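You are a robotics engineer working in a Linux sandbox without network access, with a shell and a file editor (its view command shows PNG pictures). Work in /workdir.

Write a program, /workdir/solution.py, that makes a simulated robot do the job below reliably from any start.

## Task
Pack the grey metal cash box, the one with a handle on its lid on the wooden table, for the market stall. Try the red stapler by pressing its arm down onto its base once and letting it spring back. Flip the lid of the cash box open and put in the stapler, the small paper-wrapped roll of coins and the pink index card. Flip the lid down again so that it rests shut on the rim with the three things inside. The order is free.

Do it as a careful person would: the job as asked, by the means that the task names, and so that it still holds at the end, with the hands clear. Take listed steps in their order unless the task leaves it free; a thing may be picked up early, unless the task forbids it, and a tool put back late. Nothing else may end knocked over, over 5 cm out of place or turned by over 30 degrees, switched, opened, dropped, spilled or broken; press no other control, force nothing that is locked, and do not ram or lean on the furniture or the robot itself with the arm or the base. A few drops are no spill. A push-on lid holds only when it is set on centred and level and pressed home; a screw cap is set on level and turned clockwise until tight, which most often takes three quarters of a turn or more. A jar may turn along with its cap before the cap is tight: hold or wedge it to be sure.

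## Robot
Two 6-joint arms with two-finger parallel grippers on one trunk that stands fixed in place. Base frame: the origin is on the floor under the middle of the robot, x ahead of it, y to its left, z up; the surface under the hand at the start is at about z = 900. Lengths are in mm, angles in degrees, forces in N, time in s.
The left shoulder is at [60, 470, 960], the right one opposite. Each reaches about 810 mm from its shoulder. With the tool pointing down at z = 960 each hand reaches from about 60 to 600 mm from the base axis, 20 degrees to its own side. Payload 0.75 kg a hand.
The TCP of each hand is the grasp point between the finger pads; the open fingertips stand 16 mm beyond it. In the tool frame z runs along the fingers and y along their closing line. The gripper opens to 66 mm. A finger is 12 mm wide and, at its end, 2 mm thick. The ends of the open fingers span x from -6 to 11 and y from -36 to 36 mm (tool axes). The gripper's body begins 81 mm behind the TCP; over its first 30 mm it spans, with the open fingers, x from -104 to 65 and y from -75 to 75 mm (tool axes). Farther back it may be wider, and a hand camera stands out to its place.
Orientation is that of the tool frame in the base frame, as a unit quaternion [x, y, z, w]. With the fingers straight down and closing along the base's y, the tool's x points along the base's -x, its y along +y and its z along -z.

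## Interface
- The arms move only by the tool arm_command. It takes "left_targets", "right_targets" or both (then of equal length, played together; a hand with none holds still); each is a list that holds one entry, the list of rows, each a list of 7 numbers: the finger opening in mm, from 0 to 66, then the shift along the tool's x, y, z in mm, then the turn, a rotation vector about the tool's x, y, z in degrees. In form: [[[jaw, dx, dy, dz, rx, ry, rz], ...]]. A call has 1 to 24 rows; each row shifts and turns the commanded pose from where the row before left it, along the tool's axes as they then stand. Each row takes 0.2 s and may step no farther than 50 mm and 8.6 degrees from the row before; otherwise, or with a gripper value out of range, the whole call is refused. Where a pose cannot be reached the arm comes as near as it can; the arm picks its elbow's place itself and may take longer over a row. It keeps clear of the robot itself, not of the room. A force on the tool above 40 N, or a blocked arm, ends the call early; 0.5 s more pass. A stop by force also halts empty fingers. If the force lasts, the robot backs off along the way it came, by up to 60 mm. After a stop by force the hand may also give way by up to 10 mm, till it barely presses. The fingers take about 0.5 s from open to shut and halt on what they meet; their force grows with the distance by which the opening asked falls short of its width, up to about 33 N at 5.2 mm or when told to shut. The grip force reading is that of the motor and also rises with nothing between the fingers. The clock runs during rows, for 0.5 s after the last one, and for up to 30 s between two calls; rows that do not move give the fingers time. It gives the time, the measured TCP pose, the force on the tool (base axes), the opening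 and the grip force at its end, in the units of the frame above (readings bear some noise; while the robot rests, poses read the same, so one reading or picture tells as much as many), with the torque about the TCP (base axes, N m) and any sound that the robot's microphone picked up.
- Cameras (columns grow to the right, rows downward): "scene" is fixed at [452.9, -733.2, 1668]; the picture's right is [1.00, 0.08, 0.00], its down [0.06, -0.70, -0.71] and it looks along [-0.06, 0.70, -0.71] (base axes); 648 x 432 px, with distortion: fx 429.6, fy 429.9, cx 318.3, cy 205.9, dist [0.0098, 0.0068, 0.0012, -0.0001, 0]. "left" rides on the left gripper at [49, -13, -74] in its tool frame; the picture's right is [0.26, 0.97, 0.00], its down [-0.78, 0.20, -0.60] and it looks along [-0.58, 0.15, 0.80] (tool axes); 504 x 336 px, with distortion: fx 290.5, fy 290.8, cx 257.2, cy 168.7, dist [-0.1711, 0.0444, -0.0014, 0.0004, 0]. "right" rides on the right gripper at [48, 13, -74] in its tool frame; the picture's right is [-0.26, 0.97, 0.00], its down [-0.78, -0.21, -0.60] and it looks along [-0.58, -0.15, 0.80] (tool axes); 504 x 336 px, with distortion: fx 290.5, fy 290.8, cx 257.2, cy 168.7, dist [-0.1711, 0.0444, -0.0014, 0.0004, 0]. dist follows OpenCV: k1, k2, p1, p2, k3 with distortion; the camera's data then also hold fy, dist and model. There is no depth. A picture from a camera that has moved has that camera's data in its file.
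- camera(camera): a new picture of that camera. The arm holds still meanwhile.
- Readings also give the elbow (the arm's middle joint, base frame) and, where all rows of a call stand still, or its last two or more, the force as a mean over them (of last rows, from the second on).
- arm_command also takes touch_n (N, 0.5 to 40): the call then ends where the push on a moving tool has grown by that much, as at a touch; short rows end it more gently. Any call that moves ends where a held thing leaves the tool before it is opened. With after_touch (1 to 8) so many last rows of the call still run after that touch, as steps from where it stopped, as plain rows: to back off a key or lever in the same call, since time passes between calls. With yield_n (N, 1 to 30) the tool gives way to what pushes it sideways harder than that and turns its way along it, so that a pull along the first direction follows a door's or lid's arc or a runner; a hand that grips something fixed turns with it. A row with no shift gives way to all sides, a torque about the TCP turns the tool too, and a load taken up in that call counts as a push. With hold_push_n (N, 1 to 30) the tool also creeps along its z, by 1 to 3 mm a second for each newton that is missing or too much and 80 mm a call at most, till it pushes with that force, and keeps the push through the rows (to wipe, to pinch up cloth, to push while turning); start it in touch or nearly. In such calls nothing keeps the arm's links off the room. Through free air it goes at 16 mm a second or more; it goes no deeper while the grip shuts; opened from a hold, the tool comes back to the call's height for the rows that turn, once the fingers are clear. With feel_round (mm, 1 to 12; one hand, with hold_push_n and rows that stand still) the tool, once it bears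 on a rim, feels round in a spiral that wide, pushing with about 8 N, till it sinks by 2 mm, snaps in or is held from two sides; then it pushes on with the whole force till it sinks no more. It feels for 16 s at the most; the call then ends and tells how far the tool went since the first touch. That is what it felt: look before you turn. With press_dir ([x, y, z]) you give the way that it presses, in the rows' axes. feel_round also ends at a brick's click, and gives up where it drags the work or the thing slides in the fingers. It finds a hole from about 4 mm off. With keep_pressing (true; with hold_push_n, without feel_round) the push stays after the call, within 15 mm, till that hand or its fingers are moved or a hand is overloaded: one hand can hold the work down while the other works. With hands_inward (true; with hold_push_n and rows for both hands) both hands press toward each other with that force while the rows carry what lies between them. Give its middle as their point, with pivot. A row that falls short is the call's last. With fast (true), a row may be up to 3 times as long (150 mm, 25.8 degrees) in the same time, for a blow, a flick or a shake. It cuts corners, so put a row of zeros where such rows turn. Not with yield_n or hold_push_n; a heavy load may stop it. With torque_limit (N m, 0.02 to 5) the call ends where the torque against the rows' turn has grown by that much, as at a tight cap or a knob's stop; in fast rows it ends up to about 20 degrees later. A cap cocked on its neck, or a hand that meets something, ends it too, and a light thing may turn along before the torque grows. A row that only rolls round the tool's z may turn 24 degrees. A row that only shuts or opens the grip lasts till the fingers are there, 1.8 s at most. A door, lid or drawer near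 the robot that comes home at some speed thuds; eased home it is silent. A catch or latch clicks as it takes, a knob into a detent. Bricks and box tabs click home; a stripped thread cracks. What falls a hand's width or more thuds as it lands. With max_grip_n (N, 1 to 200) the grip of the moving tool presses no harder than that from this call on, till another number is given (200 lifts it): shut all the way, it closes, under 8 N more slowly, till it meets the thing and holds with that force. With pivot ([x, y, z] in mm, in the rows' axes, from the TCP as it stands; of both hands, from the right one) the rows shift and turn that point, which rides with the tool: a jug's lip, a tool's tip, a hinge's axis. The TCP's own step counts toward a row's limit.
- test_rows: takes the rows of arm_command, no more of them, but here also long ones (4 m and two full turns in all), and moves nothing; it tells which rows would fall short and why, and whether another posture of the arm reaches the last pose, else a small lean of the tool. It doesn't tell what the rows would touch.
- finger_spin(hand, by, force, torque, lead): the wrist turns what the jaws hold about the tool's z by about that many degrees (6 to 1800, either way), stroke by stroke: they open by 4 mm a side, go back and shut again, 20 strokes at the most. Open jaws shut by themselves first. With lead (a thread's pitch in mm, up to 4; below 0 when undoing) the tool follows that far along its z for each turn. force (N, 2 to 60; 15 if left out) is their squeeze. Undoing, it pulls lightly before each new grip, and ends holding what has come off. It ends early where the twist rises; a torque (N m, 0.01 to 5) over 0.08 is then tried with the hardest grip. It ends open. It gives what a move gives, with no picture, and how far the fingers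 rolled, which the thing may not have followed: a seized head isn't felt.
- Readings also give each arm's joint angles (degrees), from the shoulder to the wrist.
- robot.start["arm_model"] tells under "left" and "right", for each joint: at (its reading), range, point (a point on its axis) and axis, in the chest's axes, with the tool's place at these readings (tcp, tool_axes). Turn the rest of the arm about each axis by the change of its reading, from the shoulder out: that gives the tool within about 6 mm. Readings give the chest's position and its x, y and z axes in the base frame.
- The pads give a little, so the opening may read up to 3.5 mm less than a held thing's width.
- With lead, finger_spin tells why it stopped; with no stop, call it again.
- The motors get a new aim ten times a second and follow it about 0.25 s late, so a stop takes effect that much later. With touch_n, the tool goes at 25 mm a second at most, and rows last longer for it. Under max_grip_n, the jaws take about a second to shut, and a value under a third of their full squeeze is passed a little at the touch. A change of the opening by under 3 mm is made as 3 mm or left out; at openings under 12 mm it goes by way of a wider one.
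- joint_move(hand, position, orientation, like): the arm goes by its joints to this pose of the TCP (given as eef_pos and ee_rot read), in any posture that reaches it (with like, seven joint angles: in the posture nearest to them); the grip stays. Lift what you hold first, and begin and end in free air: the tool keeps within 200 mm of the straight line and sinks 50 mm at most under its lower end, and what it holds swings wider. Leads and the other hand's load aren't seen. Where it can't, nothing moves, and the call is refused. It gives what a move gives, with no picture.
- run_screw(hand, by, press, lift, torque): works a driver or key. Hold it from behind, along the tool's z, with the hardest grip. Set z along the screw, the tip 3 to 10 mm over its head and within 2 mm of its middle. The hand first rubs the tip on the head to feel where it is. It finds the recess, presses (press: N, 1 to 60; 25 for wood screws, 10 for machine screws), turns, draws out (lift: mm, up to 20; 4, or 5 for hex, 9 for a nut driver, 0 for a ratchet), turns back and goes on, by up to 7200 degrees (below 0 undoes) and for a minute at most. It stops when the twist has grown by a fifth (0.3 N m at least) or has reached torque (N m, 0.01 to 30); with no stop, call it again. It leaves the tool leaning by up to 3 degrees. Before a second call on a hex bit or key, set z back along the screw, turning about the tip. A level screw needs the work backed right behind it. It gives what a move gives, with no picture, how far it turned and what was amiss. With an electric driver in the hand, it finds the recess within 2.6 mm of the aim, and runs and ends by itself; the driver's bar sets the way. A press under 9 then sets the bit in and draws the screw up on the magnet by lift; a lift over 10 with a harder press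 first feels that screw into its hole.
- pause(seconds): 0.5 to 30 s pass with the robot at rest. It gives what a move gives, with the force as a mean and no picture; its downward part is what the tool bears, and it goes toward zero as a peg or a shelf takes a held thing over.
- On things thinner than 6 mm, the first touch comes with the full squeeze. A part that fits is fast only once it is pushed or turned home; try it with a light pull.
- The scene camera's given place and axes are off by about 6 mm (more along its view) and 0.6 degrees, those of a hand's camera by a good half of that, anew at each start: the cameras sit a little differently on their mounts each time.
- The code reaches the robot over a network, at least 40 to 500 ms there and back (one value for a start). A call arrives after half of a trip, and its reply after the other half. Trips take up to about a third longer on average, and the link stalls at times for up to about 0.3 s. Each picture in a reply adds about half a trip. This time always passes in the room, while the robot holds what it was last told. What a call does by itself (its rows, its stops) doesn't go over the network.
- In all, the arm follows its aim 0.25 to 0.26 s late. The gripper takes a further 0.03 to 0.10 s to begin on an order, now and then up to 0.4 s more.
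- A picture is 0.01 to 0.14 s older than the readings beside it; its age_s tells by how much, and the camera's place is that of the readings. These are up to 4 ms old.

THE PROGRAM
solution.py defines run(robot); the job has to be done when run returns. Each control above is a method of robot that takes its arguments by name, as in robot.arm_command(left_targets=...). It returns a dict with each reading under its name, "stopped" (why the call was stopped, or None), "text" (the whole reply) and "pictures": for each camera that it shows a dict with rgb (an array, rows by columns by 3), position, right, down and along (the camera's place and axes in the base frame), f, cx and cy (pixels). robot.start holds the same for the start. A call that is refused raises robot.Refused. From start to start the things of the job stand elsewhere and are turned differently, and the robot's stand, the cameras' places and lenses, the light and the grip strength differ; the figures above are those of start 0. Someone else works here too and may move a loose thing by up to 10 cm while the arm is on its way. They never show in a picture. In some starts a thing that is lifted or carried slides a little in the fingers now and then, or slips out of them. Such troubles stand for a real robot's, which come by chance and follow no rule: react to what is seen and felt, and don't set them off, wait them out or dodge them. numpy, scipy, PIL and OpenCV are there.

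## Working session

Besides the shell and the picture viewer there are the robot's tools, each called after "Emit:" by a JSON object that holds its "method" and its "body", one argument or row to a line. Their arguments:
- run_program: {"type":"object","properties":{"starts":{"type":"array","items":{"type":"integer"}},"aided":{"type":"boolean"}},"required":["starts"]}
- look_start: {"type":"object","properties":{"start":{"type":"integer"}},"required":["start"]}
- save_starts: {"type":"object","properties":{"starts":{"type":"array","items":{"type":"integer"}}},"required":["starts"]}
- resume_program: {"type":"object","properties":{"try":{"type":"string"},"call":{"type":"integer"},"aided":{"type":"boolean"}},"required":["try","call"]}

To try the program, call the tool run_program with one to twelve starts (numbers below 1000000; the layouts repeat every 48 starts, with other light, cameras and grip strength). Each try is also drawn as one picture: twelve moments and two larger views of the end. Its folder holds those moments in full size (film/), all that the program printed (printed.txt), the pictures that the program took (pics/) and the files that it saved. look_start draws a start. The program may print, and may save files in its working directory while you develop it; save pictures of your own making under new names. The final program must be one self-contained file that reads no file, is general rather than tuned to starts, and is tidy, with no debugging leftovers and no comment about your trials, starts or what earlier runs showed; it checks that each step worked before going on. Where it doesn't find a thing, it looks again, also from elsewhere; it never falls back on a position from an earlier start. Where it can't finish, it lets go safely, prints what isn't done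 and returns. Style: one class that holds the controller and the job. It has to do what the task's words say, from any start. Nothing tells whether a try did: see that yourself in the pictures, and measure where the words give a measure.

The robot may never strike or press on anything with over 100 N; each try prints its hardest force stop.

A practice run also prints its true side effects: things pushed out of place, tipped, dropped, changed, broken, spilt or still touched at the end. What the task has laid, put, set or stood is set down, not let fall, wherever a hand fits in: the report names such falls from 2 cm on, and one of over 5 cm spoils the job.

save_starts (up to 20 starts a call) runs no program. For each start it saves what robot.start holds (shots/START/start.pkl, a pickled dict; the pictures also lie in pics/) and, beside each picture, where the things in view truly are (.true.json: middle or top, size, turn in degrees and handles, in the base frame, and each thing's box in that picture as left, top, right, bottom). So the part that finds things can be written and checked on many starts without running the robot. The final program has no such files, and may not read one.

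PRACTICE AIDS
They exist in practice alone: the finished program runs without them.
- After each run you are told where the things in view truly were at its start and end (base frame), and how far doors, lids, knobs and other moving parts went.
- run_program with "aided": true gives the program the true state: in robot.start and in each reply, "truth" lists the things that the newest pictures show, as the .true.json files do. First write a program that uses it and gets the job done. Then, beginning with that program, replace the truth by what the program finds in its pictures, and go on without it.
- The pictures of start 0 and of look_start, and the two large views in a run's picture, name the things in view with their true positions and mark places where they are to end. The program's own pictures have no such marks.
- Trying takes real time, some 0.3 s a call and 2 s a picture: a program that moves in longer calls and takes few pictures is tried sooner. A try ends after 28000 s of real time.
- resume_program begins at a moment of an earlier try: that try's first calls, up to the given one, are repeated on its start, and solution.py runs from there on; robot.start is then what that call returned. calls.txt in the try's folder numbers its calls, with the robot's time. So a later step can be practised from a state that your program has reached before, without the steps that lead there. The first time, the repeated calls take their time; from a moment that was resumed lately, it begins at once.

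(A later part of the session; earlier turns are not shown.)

View /workdir/view/v.png

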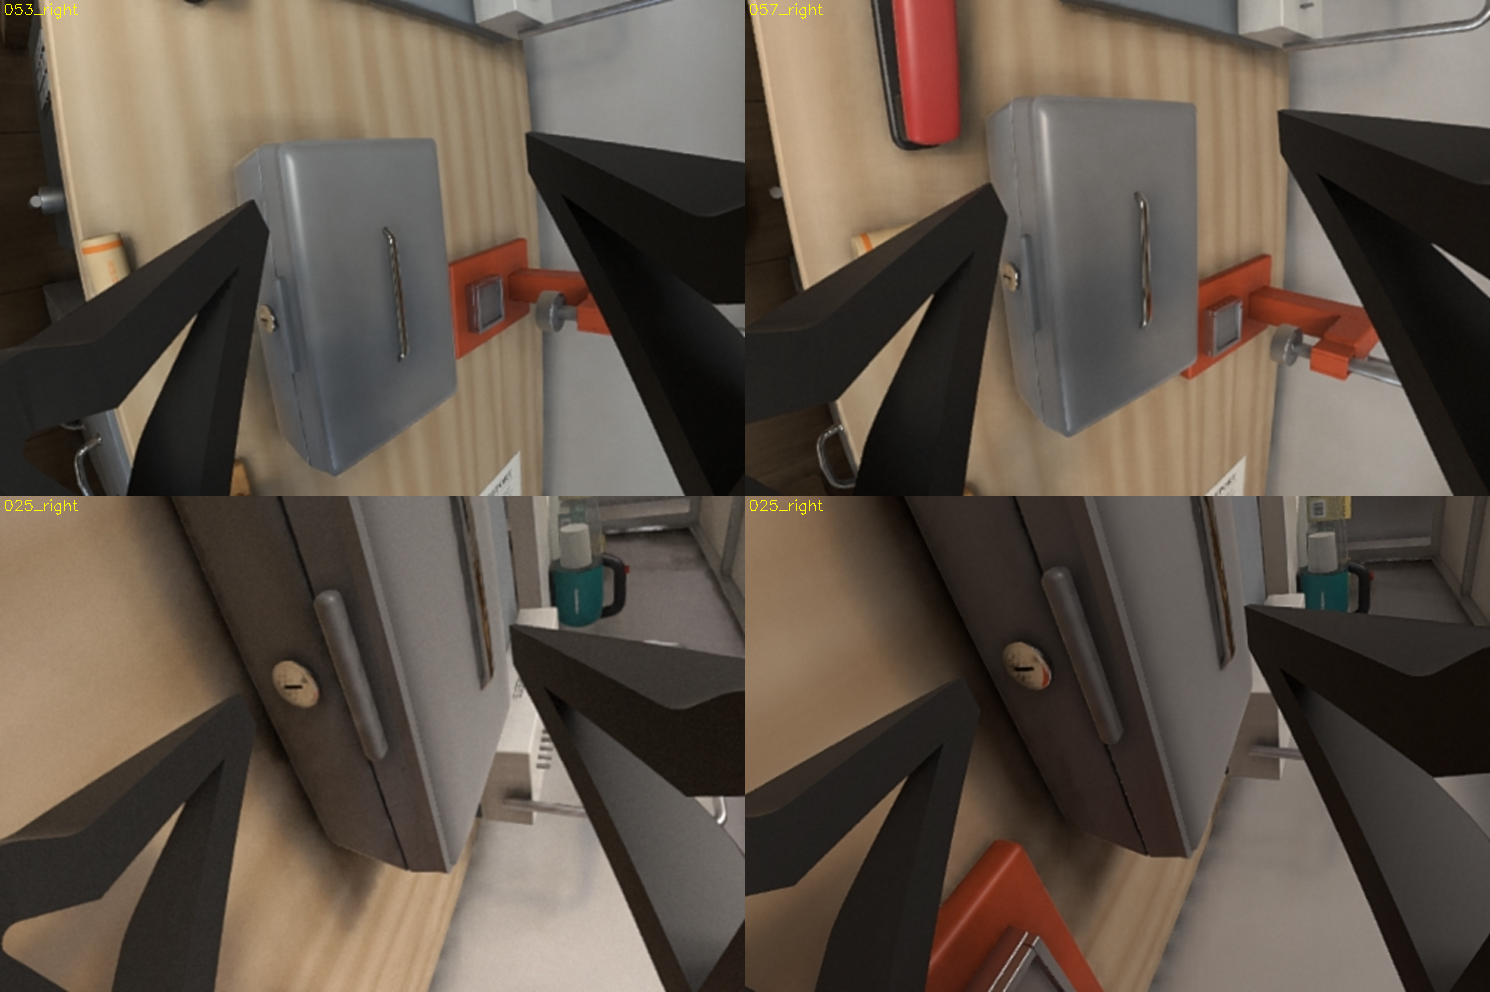

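```bash
cd /workdir; ls; wc -l parts/*
```

```text
__pycache__
exp
parts
pics
runs
shots
solution.py
src
start0
tools
view
  165 parts/a_base.py
   22 parts/b_class.py
   65 parts/c_shapes.py
   55 parts/d_kin.py
  334 parts/e_vision.py
  141 parts/f_motion.py
  108 parts/g_room.py
  194 parts/h_look.py
   78 parts/i_things.py
   85 parts/j_card.py
  149 parts/k_lid.py
 1396 total
```

```bash
cd /workdir; cat parts/a_base.py parts/b_class.py parts/c_shapes.py parts/d_kin.py
```

```text
"""Pack the cash box: try the stapler, open the lid, put the three things in and shut it.

Lengths are in mm and angles in degrees. Poses are 4 x 4 matrices, and the geometry
helpers take whole stacks of them, so that many candidate motions are rated at once.
"""
from functools import partial
from types import SimpleNamespace

import cv2
import numpy as np
from scipy.ndimage import maximum_filter
from scipy.spatial.transform import Rotation

X, Y, Z = 0, 1, 2
TABLE, BOARD = 900.0, 19.0

# The arm, as six joints: waist, shoulder, elbow, forearm roll, wrist pitch, tool roll.
UPPER_ARM, FOREARM, HAND, CRANK = 305.9, 300.0, 199.7, 11.31
JOINT_LOW = np.array([-110.0, -65, 52, -166, 18, -160])
JOINT_HIGH = np.array([110.0, 62, 158, 166, 117, 160])
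JOINT_RESERVE = np.array([10, 5, 12, 6, 7, 8])
DEAD_BAND = np.array([0.12, 0.15, 0.2, 0.35, 0.35, 0.6])
FRICTION = np.array([0.15, 0.1, 0.1, 0.2, 0.25, 0.2])
LOAD_FRICTION = np.array([0, 0.1, 0.07, 0, 0, 0])
SAG = np.array([0, 0.14, 0.1, 0, 0, 0])
TIP = 16.0
OPEN = 66.0
FINGER = np.array([(x, y, z) for xs, y, z in (((-2.2, 7.8), 0, 16), ((-2.2, 7.8), 1.7, 16),
                                              ((-10.3, 12.1), 2.1, -8), ((-11, 12.8), 11.6, -8)) for x in xs])

# The things. The box's y points to its front, the stapler's x to its nose.
BOX, STAPLER, COINS, CARD, STAMP = "cash box", "stapler", "coin roll", "index card", "stamp"
BOX_FLOOR = 4.0
HINGE_Y, HINGE_Z, LID_OPEN = -86.0, 54.0, 105.0
LID_BLOCKS = [((0, 0, 78), (120, 79, 4)), ((0, 82, 65), (124, 2, 11)), ((0, -82, 65), (124, 2, 11)),
              ((123, 0, 65), (2, 83, 11)), ((-123, 0, 65), (2, 83, 11)), ((0, 0, 85), (47, 5, 5))]
LID_TOP = 81.5

# The motions: jaw openings, widths of what is held, and the bounds of the values that are planned.
LIFT, BACK_OFF, CARD_INSIDE, HOOK_JAW = 70.0, 55.0, 15.0, 56.0
GRIPS = {STAPLER: SimpleNamespace(taking=56, leaving=44, widths=(27, 40), bounds=[(-15, 15), (-42, 42), (0, 0), (0, 1)]),
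         COINS: SimpleNamespace(taking=42, leaving=33, widths=(19, 29), bounds=[(-10, 10), (-35, 35), (-18, 18), (0, 1)]),
         CARD: SimpleNamespace(taking=56, leaving=13, widths=(0.6, 5))}
PINCH = [(6, 40), (-65, 65), (-70, 70), (12, 24), (0, 1)]
LAYING = [(-50, 50), (-32, 32), (-200, 200), (26, 45)]
HOOK_MARKS = [(0, 171, -7), (9, 171, -3), (16, 158, -3), (35, 158, -3), (55, 158, -3), (75, 158, -3), (96, 158, -3)]
LOWERING_MARKS = [(68, 158, 3), (50, 156, -1), (30, 156, -3), (12, 158, -3), (3, 162, -3), (1, 182, -2), (1, 215, 15)]


def turn(axis, degrees):
    """Rotation about a coordinate axis."""
    angle = np.radians(degrees)
    i, j = (axis + 1) % 3, (axis + 2) % 3
    pose = np.zeros(np.shape(angle) + (4, 4))
    pose[..., 3, 3] = pose[..., axis, axis] = 1
    pose[..., i, i] = pose[..., j, j] = np.cos(angle)
    pose[..., j, i] = np.sin(angle)
    pose[..., i, j] = -np.sin(angle)
    return pose


def shift(x=0.0, y=0.0, z=0.0):
    """Translation."""
    pose = np.zeros(np.broadcast(x, y, z).shape + (4, 4)) + np.eye(4)
    pose[..., X, 3], pose[..., Y, 3], pose[..., Z, 3] = x, y, z
    return pose


def motion(step):
    """Pose of a step given as a translation followed by a rotation vector."""
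    step = np.asarray(step, float)
    pose = shift(step[..., 0], step[..., 1], step[..., 2])
    pose[..., :3, :3] = Rotation.from_rotvec(np.radians(step[..., 3:])).as_matrix()
    return pose


def step_between(first, second):
    """The step, in the axes of the first pose, that leads to the second."""
    change = inverse(first) @ second
    return np.r_[change[:3, 3], np.degrees(Rotation.from_matrix(change[:3, :3]).as_rotvec())]


def inverse(pose):
    result = np.zeros_like(pose)
    result[..., :3, :3] = np.swapaxes(pose[..., :3, :3], -1, -2)
    result[..., :3, 3:] = -result[..., :3, :3] @ pose[..., :3, 3:]
    result[..., 3, 3] = 1
    return result


def apply(pose, points):
    return points @ np.swapaxes(pose[..., :3, :3], -1, -2) + pose[..., None, :3, 3]


def aimed(azimuth, tilt, roll):
    """Tool orientation: tilted from straight down toward an azimuth, then rolled."""
    return turn(Z, azimuth) @ turn(Y, 180 - tilt) @ turn(Z, roll)


def lying(x, y, yaw, height=0.0):
    """Pose of a thing that lies on the table."""
    return shift(x, y, TABLE + height) @ turn(Z, yaw)


def downward(pitch, roll, flip):
    """Tool orientation near straight down, closing along y, and turned end for end where flip is over a half."""
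    return turn(X, roll) @ turn(Y, 180 + pitch) @ turn(Z, 180 * np.round(flip))


def sidelong(azimuth, dip, flip):
    """Tool orientation that dips below the level, with one finger over the other."""
    return aimed(azimuth, 90 - dip, 180 * np.round(flip) - 90)


def tips(back=0.0, aside=0.0):
    """The TCP as seen from between the fingertips, drawn back and moved along the closing line."""
    return shift(-2.8, aside, -TIP - back)


def stacked(*poses):
    return np.stack(np.broadcast_arrays(*poses), -3)


def columns(*values):
    """Trial values, made ready to be combined with the marks of a motion."""
    return [np.asarray(value)[..., None] for value in values]


def hinged(angle):
    """Turns points of the box's frame along with its lid."""
    return shift(0, HINGE_Y, HINGE_Z) @ turn(X, angle) @ shift(0, -HINGE_Y, -HINGE_Z)


def wrapped(degrees, period=360):
    return (degrees + period / 2) % period - period / 2


def bearing(y, x):
    return np.degrees(np.arctan2(y, x))


def rounded_outline(half_x, half_y, z, radius=8.0):
    """Corner points of a level rectangle with rounded corners."""
    angles = np.radians(np.arange(4)[:, None] * 90 + [0, 45, 90])
    x = np.array([[1], [-1], [-1], [1]]) * (half_x - radius) + radius * np.cos(angles)
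    y = np.array([[1], [1], [-1], [-1]]) * (half_y - radius) + radius * np.sin(angles)
    return np.stack([x.ravel(), y.ravel(), np.full(12, float(z))], -1)


def border_probes(half_x, half_y, z, gap, spacing):
    """Probes (x, y, z, weight) just inside and just outside a level rectangle."""
    probes = []
    for sign in (1, -1):
        for offset, weight in ((-gap, 1), (gap, -1)):
            for x in np.linspace(gap - half_x, half_x - gap, int(2 * half_x / spacing) + 2)[1:-1]:
                probes.append((x, sign * (half_y + offset), z, weight))
            for y in np.linspace(gap - half_y, half_y - gap, int(2 * half_y / spacing) + 2)[1:-1]:
                probes.append((sign * (half_x + offset), y, z, weight))
    return probes


class Setback(Exception):
    """A step did not work out; the reason is its message."""


class CashBoxPacker:
    """Controls the two arms, one at a time, and does the job with them."""

    def __init__(self, robot):
        self.robot = robot
        self.random = np.random.default_rng(0)
        self.things = self.build_things()
        self.arms = {name: SimpleNamespace(name=name, shoulder=np.array([60.0, y, 960.0]), jaw=OPEN, load=None,
                                           heading=np.ones(6), bias=np.zeros((2, 6)))
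                     for name, y in (("left", 470), ("right", -470))}
        self.wood = {}
        self.heard = ""
        self.pressed = False
        self.lid = 0.0
        self.edge = None
        self.left_end = 170.0
        self.start_estimate()
        self.note(robot.start)
        for arm in self.arms.values():
            arm.home = arm.read
            arm.sight = self.make_view(arm.name, robot.start["pictures"][arm.name])

    # ---------------------------------------------------------------- shapes

    @staticmethod
    def build_things():
        """What the things look like: colour, convex parts, search probes and symmetry."""
        body = np.vstack([rounded_outline(119.2, 78.2, 0.5), rounded_outline(125, 84, 52.5)])
        lid = np.vstack([rounded_outline(125 - inset, 84 - inset, z)
                         for inset, z in ((0, 53), (2, 74), (7, 77), (18, 81.5))])
        stations = ((-70, 15.8, 27.6, 39.5), (-40, 17.2, 33.3, 47.2), (0, 17.5, 36.3, 54.5),
                    (40, 17.6, 44.9, 57.1), (66, 14.7, 45.9, 55.4))
        cap = np.array([(x, side * y, z) for x, w, low, top in stations for side in (1, -1)
                        for y, z in ((w, low), (w, top - 6), (w - 3, top - 2), (w - 9, top))])
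        cap_probes = [(x, y, z, weight) for x, z in ((-55, 38), (-30, 44), (0, 48), (25, 51), (50, 51))
                      for y, weight in ((-7, 1), (7, 1), (-31, -1), (31, -1))]
        cap_probes += [(-62, 0, 38, 2), (-84, 0, 38, -2), (59, 0, 51, 2), (80, 0, 51, -2)]
        around = np.radians(np.arange(0, 360, 30))
        roll = np.array([(x, 12.5 * np.sin(a), 12.5 + 12.5 * np.cos(a)) for x in (-35, 35) for a in around])
        band_probes = [(side * x, y, z, weight) for side in (1, -1)
                       for y, z in ((-9.5, 20.5), (-5, 24), (0, 24), (5, 24), (9.5, 20.5))
                       for x, weight in ((28.5, 1), (19, -0.5), (38, -0.3))]
        band_probes += [(x, y, 20.5, -0.5) for x in (-28.5, 28.5) for y in (-22, 22)]
        stamp = np.vstack([rounded_outline(31, 16, 1), rounded_outline(16, 16, 78)])
        stamp_probes = [(x, 0, 18, 1) for x in (-24, -15, 15, 24)] + [(0, 0, 35, 1), (0, 0, 50, 1)]
        stamp_probes += [(8 * np.sin(a), 8 * np.cos(a), 62, 1) for a in around[::2]]
        stamp_probes += [(48 * np.sin(a), 34 * np.cos(a), z, -0.5) for a in around for z in (8, 62)]

        walls = [((0, y, 27), (124, 5, 26)) for y in (-79, 79)]
        walls += [((x, 0, 27), (5, 83, 26)) for x in (-120, 120)]
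        stapler_balls = [(x, 0, z, 19) for x, top in ((-57, 22), (-20, 33), (20, 38), (57, 38)) for z in (19, top)]
        card_balls = [(x, y, 1, 1) for x in np.linspace(-63, 63, 5) for y in (-37, 0, 37)]
        roll_balls = [(x, 0, 12.5, 12.5) for x in (-24, 0, 24)]

        def thing(balls=(), period=180, blur=3.0, zone=((440, -30), (180, 560)), **looks):
            return SimpleNamespace(balls=np.array(balls), period=period, blur=blur, zone=zone, found=False,
                                   packed=False, **looks)

        return {
            CARD: thing(colour="pink", sure=0.4, parts=[rounded_outline(63.5, 38, 1, 0.1)],
                        probes=border_probes(63.5, 38, 1, 4, 14),
                        blocks=[((0, 0, 0.5), (63.5, 38, 0.5))], balls=card_balls),
            STAPLER: thing(colour="red", sure=0.45, parts=[cap], probes=cap_probes, period=360, blur=5.0,
                           blocks=[((0, 0, 28.5), (75, 19, 28.5))], balls=stapler_balls),
            BOX: thing(colour="grey", sure=0.18, parts=[body, lid], zone=((540, -100), (220, 290)), blocks=walls,
                       probes=border_probes(121, 80, 12, 6, 22) + border_probes(122, 81, 74, 5, 22)),
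            COINS: thing(colour="orange", sure=0.35, parts=[roll], probes=band_probes, blur=1.0,
                         blocks=[((0, 0, 12.5), (35, 13, 12.5))], balls=roll_balls),
            STAMP: thing(colour="brown", sure=0.3, parts=[stamp], probes=stamp_probes, zone=((400, -380), (120, 300)),
                         blocks=[((0, 0, 43), (36, 36, 42))]),
        }

    @staticmethod
    def hand_balls(jaw):
        """Balls (x, y, z, radius) in the tool's frame that fill the gripper and the wrist."""
        balls = []
        for z, half_width, thickness in ((14.5, 5.5, 3), (8, 7, 5), (0, 9, 8), (-10, 12, 12), (-22, 16, 17),
                                         (-36, 22, 23), (-52, 28, 28), (-68, 22, 26)):
            radius = thickness / 2
            middle = np.interp(z, [-12, 16], [0, 2.8])
            balls += [(middle + x * (half_width - radius), y * (jaw / 2 + radius), z, radius)
                      for x in (-1, 1) for y in (-1, 1)]
        balls += [(x, y, -91, 18) for x in (-8, 8) for y in (-62, -37, -12, 12, 37, 62)]
        balls += [(50, -13, -84, 17), (50, 13, -84, 17), (-50, 0, -124, 22), (-84, -13, -118, 25),
                  (-84, 13, -118, 25), (0, 0, -128, 36), (0, 0, -164, 42), (0, 0, -HAND, 48)]
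        return np.array(balls)

    # ------------------------------------------------------------ kinematics

    @staticmethod
    def links(arm, joints):
        """Frames at the shoulder, the elbow, the wrist (before and after its pitch) and the TCP."""
        waist, shoulder, elbow, roll, pitch, spin = np.moveaxis(joints, -1, 0)
        upper = shift(*arm.shoulder) @ turn(Z, waist) @ turn(Y, shoulder + CRANK)
        fore = upper @ shift(z=UPPER_ARM) @ turn(Y, elbow - CRANK)
        wrist = fore @ shift(z=FOREARM) @ turn(Z, roll)
        hand = wrist @ turn(Y, pitch)
        return upper, fore, wrist, hand, hand @ shift(z=HAND) @ turn(Z, spin)

    def tool_at(self, arm, joints):
        return self.links(arm, joints)[-1]

    @staticmethod
    def joints_for(arm, pose):
        """Joint angles for a tool pose. Out of reach, the elbow's angle sinks below its range."""
        wrist = pose[..., :3, 3] - HAND * pose[..., :3, Z] - arm.shoulder
        waist = bearing(wrist[..., Y], wrist[..., X])
        distance = np.linalg.norm(wrist, axis=-1)
        cosine = (distance ** 2 - UPPER_ARM ** 2 - FOREARM ** 2) / (2 * UPPER_ARM * FOREARM)
        bend = np.arccos(np.clip(cosine, -1, 1))
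        rise = (bearing(np.hypot(wrist[..., X], wrist[..., Y]), wrist[..., Z])
                - bearing(FOREARM * np.sin(bend), UPPER_ARM + FOREARM * np.cos(bend)))
        bend = np.degrees(bend)
        rest = turn(Y, -rise - bend) @ turn(Z, -waist) @ pose
        beyond = np.maximum(distance - UPPER_ARM - FOREARM, 0)
        return np.stack([waist, rise - CRANK, bend + CRANK - beyond / 2, bearing(rest[..., Y, Z], rest[..., X, Z]),
                         np.degrees(np.arccos(np.clip(rest[..., Z, Z], -1, 1))),
                         bearing(rest[..., Z, Y], -rest[..., Z, X])], -1)

    def weight_torques(self, arm, joints):
        """Rough torque (N m) of the arm's own weight about each joint."""
        upper, fore, wrist, hand, _ = self.links(arm, joints)
        masses = np.array([0.8, 0.8, 0.25, 0.8])
        centres = np.array([(frame @ shift(z=z))[:3, 3]
                            for frame, z in ((upper, UPPER_ARM / 2), (fore, FOREARM / 2), (wrist, 0), (hand, 85))])
        torques = np.zeros(6)
        for joint, (frame, axis) in enumerate(((upper, Y), (fore, Y), (wrist, Z), (wrist, Y))):
            moment = masses[joint:] @ np.cross(centres[joint:] - frame[:3, 3], [0, 0, -9.81e-3])
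            torques[joint + 1] = moment @ frame[:3, axis]
        return torques

    def joint_errors(self, arm, torques, state):
        """How far the joints truly stand from their readings: an offset and a sag under weight."""
        return state[..., self.slots[arm.name, "offset"]] + state[..., self.slots[arm.name, "sag"]] * torques

    def arm_balls(self, arm, joints, balls):
        """Centres and radii of the hand's balls and of some along the forearm."""
        _, fore, _, _, tool = self.links(arm, joints)
        along = np.array([(0, 0, z) for z in np.linspace(0, FOREARM, 7)[:-1]])
        centres = np.concatenate([apply(tool, balls[:, :3]), apply(fore, along)], -2)
        return centres, np.r_[balls[:, 3], np.full(len(along), 48.0)]
```

```bash
cd /workdir; cat parts/f_motion.py parts/g_room.py
```

```text
    # ---------------------------------------------------------------- moving
    # Goals are true joint angles. The commands add the joints' estimated errors, their
    # friction and sag, and a bias that is learned from where the arm comes to rest.

    def note(self, reply):
        self.heard += str(reply.get("heard", ""))
        for arm in self.arms.values():
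            arm.measured = shift(*reply[arm.name + "_eef_pos"])
            arm.measured[:3, :3] = Rotation.from_quat(reply[arm.name + "_ee_rot"]).as_matrix()
            arm.read = self.joints_for(arm, arm.measured)
            arm.width = reply[arm.name + "_grip_width"]

    def true_joints(self, arm):
        return arm.read + self.joint_errors(arm, self.weight_torques(arm, arm.read), self.state)

    def tool(self, arm):
        return self.tool_at(arm, self.true_joints(arm))

    def anchor(self, arm):
        """Make the commanded pose, which all rows start from, a known one."""
        arm.command = arm.measured
        self.note(self.robot.joint_move(hand=arm.name, position=arm.command[:3, 3].tolist(),
                                        orientation=Rotation.from_matrix(arm.command[:3, :3]).as_quat().tolist()))
        arm.goal = self.true_joints(arm)

    def send(self, arm, poses, **options):
        """Command tool poses, in rows of an allowed length."""
        rows = []
        for pose in poses:
            step = step_between(arm.command, pose)
            for left in range(int(max(np.linalg.norm(step[:3]) / 48, np.linalg.norm(step[3:]) / 8.3)) + 1, 0, -1):
                step = step_between(arm.command, pose) / left
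                rows.append([float(arm.jaw)] + step.tolist())
                arm.command = arm.command @ motion(step)
        for first in range(0, len(rows), 24):
            reply = self.robot.arm_command(**{arm.name + "_targets": [rows[first:first + 24]]}, **options)
            self.note(reply)
            if reply["stopped"]:
                arm.command, arm.goal = arm.measured, self.true_joints(arm)
                if "measured" not in reply["stopped"]:
                    self.anchor(arm)
                raise Setback(reply["stopped"])

    def drive(self, arm, path, free=True):
        """Go through joint positions. In touch with something (not free), the misses teach nothing."""
        reference = self.true_joints(arm) if free else arm.goal
        commands = []
        for joints in path:
            moving = abs(joints - reference) > DEAD_BAND
            arm.heading = np.where(moving, np.sign(joints - reference), arm.heading)
            reference = np.where(moving | ((joints - reference) * arm.heading > 0), joints, reference)
            torques = self.weight_torques(arm, joints)
            lag = (SAG * torques - (FRICTION + LOAD_FRICTION * abs(torques)) * arm.heading
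                   + np.where(arm.heading > 0, *arm.bias))
            commands.append(self.tool_at(arm, joints - self.joint_errors(arm, torques, self.state) - lag))
        self.send(arm, commands)
        arm.goal = path[-1]
        if free:
            miss = np.clip(self.true_joints(arm) - arm.goal, -0.9, 0.9)
            arm.bias += np.where(miss * arm.heading < 0, 0.8, 0.4) * miss * [arm.heading > 0, arm.heading < 0]

    @staticmethod
    def eased(count):
        """Shares of a move's way, with short last steps."""
        return np.r_[np.arange(1, count), count - 0.5, count - 0.2, count] / count

    def glide(self, arm, poses, pace=20.0, free=True):
        """Go through one or more tool poses on straight lines, by about pace mm a row."""
        poses, last, way = np.reshape(poses, (-1, 4, 4)), self.tool_at(arm, arm.goal), []
        for number, pose in enumerate(poses, 1):
            step = step_between(last, pose)
            count = int(max(np.linalg.norm(step[:3]) / pace, np.linalg.norm(step[3:]) / 5)) + 1
            shares = self.eased(count) if number == len(poses) else np.arange(1, count + 1) / count
            way.extend(last @ motion(shares[:, None] * step))
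            last = pose
        path = self.joints_for(arm, np.array(way))
        if ((path < JOINT_LOW - JOINT_RESERVE) | (path > JOINT_HIGH + JOINT_RESERVE)).any():
            raise Setback("the way is out of reach")
        self.drive(arm, path, free)

    def settle(self, arm, tolerance=1.5):
        """Correct what is left between the goal and where the tool rests."""
        for _ in range(3):
            if np.linalg.norm((self.tool(arm) - self.tool_at(arm, arm.goal))[:3, 3]) < tolerance:
                return
            self.drive(arm, [arm.goal] * 2)

    def sink(self, arm, most, lag=5.0):
        """Lower the tool in short steps until something holds it up by a lag. Tells whether something does."""
        for _ in range(int(most / 3)):
            before = self.tool(arm)[Z, 3]
            goal = shift(z=-3) @ self.tool_at(arm, arm.goal)
            self.glide(arm, goal, free=False)
            height = self.tool(arm)[Z, 3]
            if height - goal[Z, 3] > lag and before - height < 1.5:
                return True
        return False

    def set_jaw(self, arm, opening):
        if opening != arm.jaw:
            arm.jaw = opening
            self.send(arm, [arm.command] * 2)

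    def travel(self, arm, target):
        """Go to joint angles through free air, by a detour where the straight way is not clear."""
        start = self.true_joints(arm)
        jaw = max(arm.jaw, arm.width)
        shares = np.linspace(0, 1, 13)[:, None]

        def gaps(paths):
            return self.gaps(arm, paths, jaw, self.blocks(self.lid, without=[arm.load]), self.load_balls(arm))

        ends = gaps(np.array([start, target]))
        wanted = np.minimum(ends[0] + 120 * shares[:, 0], ends[1] + 120 * (1 - shares[:, 0])).clip(None, 15) - 3

        def bent(shares, *bulge):
            bulge = np.stack(bulge, -1)[..., None, :]
            return (start + shares * (target - start) + bulge[..., :6] * np.sin(np.pi * shares)
                    + bulge[..., 6:] * np.sin(2 * np.pi * shares))

        def recipe(*bulge):
            paths = bent(shares, *bulge)
            inside = np.minimum(paths - JOINT_LOW, JOINT_HIGH - paths) + JOINT_RESERVE
            return [inside / 2, (gaps(paths) - wanted) / 3], np.square(bulge).sum(0) / 1000

        bulge = np.zeros(12)
        if (gaps(bent(shares, *bulge)) < wanted).any():
            bulge = self.best([self.optimise(recipe, [(-45, 45)] * 6 + [(-20, 20)] * 6, 300)], "no clear way").values
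        tools = self.tool_at(arm, bent(shares, *bulge))
        steps = np.array([step_between(*pair) for pair in zip(tools, tools[1:])])
        rows = np.maximum(np.linalg.norm(steps[:, :3], axis=1) / 36, np.linalg.norm(steps[:, 3:], axis=1) / 7)
        rows = np.r_[0, np.cumsum(rows + 1e-6)]
        marks = np.interp(self.eased(int(rows[-1]) + 1) * rows[-1], rows, shares[:, 0])
        self.drive(arm, bent(marks[:, None], *bulge))

    def take_turn(self, arm):
        """Park the other arm, so that this one has the table to itself."""
        for other in self.arms.values():
            if other is not arm and abs(other.read - other.home).max() > 8:
                self.travel(other, other.home)

    # -------------------------------------------------------------- planning
    # A recipe turns a batch of trial values into slacks and a dislike. A slack under 0
    # rules a trial out; from 1 on it is comfortable.

    def blocks(self, lid, without=()):
        """Boxes that the arms keep clear of: name, pose and half sizes."""
        near, far = (self.edge, self.edge) if self.edge else (280, 400)
        fixed = [("table", (near, 1400), (-1200, 1200), (400, TABLE)),
                 ("stand", (-500, 195), (-700, 700), (400, 835)),
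                 ("tray", (near + 190, 1400), (-1200, 1200), (400, TABLE + 28)),
                 ("scales", (near + 20, 1400), (-1200, -440), (400, TABLE + 22)),
                 ("machines", (near + 400, 1400), (-1200, 1200), (400, 1800)),
                 ("shelves", (near + 150, 1400), (self.left_end, 1200), (400, 2000))]
        fixed += [("arm base", (0, 120), (y - 60, y + 60), (400, 1010)) for y in (470, -470)]
        if not self.edge:
            fixed.append(("unseen", (near, 1400), (-1200, 1200), (400, TABLE + 150)))
        blocks = [(name, shift(*np.mean(spans, 1)), np.ptp(spans, axis=1) / 2) for name, *spans in fixed]
        for name, thing in self.things.items():
            if thing.found and name not in without:
                pose = self.pose_of(name)
                blocks += [(name, pose @ shift(*middle), half) for middle, half in thing.blocks]
                if name == BOX:
                    blocks.append(("floor", pose, (119, 78, BOX_FLOOR)))
                    pose = pose @ hinged(lid)
                    blocks += [("lid", pose @ shift(*middle), half) for middle, half in LID_BLOCKS]
        return [block for block in blocks if block[0] not in without]

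    def load_balls(self, arm):
        """The balls of what the arm carries, in the tool's frame."""
        if arm.load is None:
            return None
        balls = self.things[arm.load].balls
        return apply(arm.grip, balls[:, :3]), balls[:, 3]

    @staticmethod
    def distances(points, pose, half):
        """How far points lie outside a box (below 0: inside)."""
        local = abs(apply(inverse(pose).astype(np.float32), points)) - np.float32(half)
        x, y, z = local[..., X], local[..., Y], local[..., Z]
        outside = np.sqrt(np.maximum(x, 0) ** 2 + np.maximum(y, 0) ** 2 + np.maximum(z, 0) ** 2)
        return outside + np.minimum(np.maximum(np.maximum(x, y), z), 0)

    def gaps(self, arm, joints, jaw, blocks, load=None, touch=None):
        """The least room around the arm, beyond a margin that grows away from the fingertips.

        touch tells, by a block's name, up to how many mm from their tips the fingers may touch it.
        """
        balls = self.hand_balls(jaw)
        centres, radii = self.arm_balls(arm, joints, balls)
        depths = np.r_[TIP - balls[:, Z], np.full(len(radii) - len(balls), 300)]
        radii = radii + np.interp(depths, [0, 110, 300], [1, 5, 12])
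        if load is not None:
            centres = np.concatenate([centres, apply(self.tool_at(arm, joints), load[0])], -2)
            radii, depths = np.r_[radii, load[1] + 2], np.r_[depths, np.full(len(load[1]), 300)]
        centres, least = centres.astype(np.float32), np.inf
        for name, pose, half in blocks:
            first = np.searchsorted(np.maximum.accumulate(depths), (touch or {}).get(name, 0))
            room = self.distances(centres[..., first:, :], pose, half) - np.float32(radii[first:])
            least = np.minimum(least, room.min(-1))
        return least

    def slacks(self, arm, poses, jaw, blocks, load=None, touch=None):
        """Slacks of a run of tool poses: joint ranges, joint jumps and room."""
        joints = self.joints_for(arm, poses)
        inside = np.minimum(joints - JOINT_LOW, JOINT_HIGH - joints) / 14
        jumps = (70 - abs(np.diff(joints, axis=-2))) / 25
        room = self.gaps(arm, joints, jaw, blocks, load, touch) / 10
        return [inside.min(-2), jumps.min((-2, -1), initial=1), room.min(-1)]

    def thing_slack(self, name, poses, blocks):
        """Slack of the room around a thing that is moved through poses, apart from what it lies on."""
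        balls = self.things[name].balls
        centres = apply(poses, balls[:, :3]).astype(np.float32)
        rooms = [(self.distances(centres, pose, half) - balls[:, 3]).min((-2, -1))
                 for block, pose, half in blocks if block not in ("table", "floor", "stand", CARD)]
        return np.min(rooms, 0) / 12

    def optimise(self, recipe, bounds, count=500):
        """Breed the best values within bounds."""
        low, high = np.array(bounds, float).T
        values = self.random.uniform(low, high, (3 * count, len(low)))
        for spread in (0.3, 0.2, 0.14, 0.1, 0.07, 0.05, 0.035, 0.025, 0.015, 0):
            slacks, dislike = recipe(*values.T)
            slacks = np.hstack([np.reshape(slack, (len(values), -1)) for slack in slacks])
            costs = (np.clip(1 - slacks, 0, 1) ** 2 + 10 * np.maximum(-slacks, 0) + 3 * (slacks < 0)).sum(1) + dislike
            order = np.argsort(costs)[:count // 20]
            plan = SimpleNamespace(values=values[order[0]], cost=costs[order[0]], slack=slacks[order[0]].min())
            values = np.repeat(values[order], 20, axis=0)
            noise = self.random.normal(size=values.shape) * (self.random.random(values.shape) < 0.5)
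            noise[::20] = 0
            values = np.clip(values + spread * (high - low) * noise, low, high)
        return plan

    def plans(self, recipe, bounds, arms=None):
        """The best plan of each arm for a recipe that takes the arm first."""
        plans = []
        for arm in arms or self.arms.values():
            plans.append(self.optimise(partial(recipe, arm), bounds))
            plans[-1].arm = arm
        return plans

    @staticmethod
    def best(plans, complaint):
        plans = [plan for plan in plans if plan.slack >= 0]
        if not plans:
            raise Setback(complaint)
        return min(plans, key=lambda plan: plan.cost)
```

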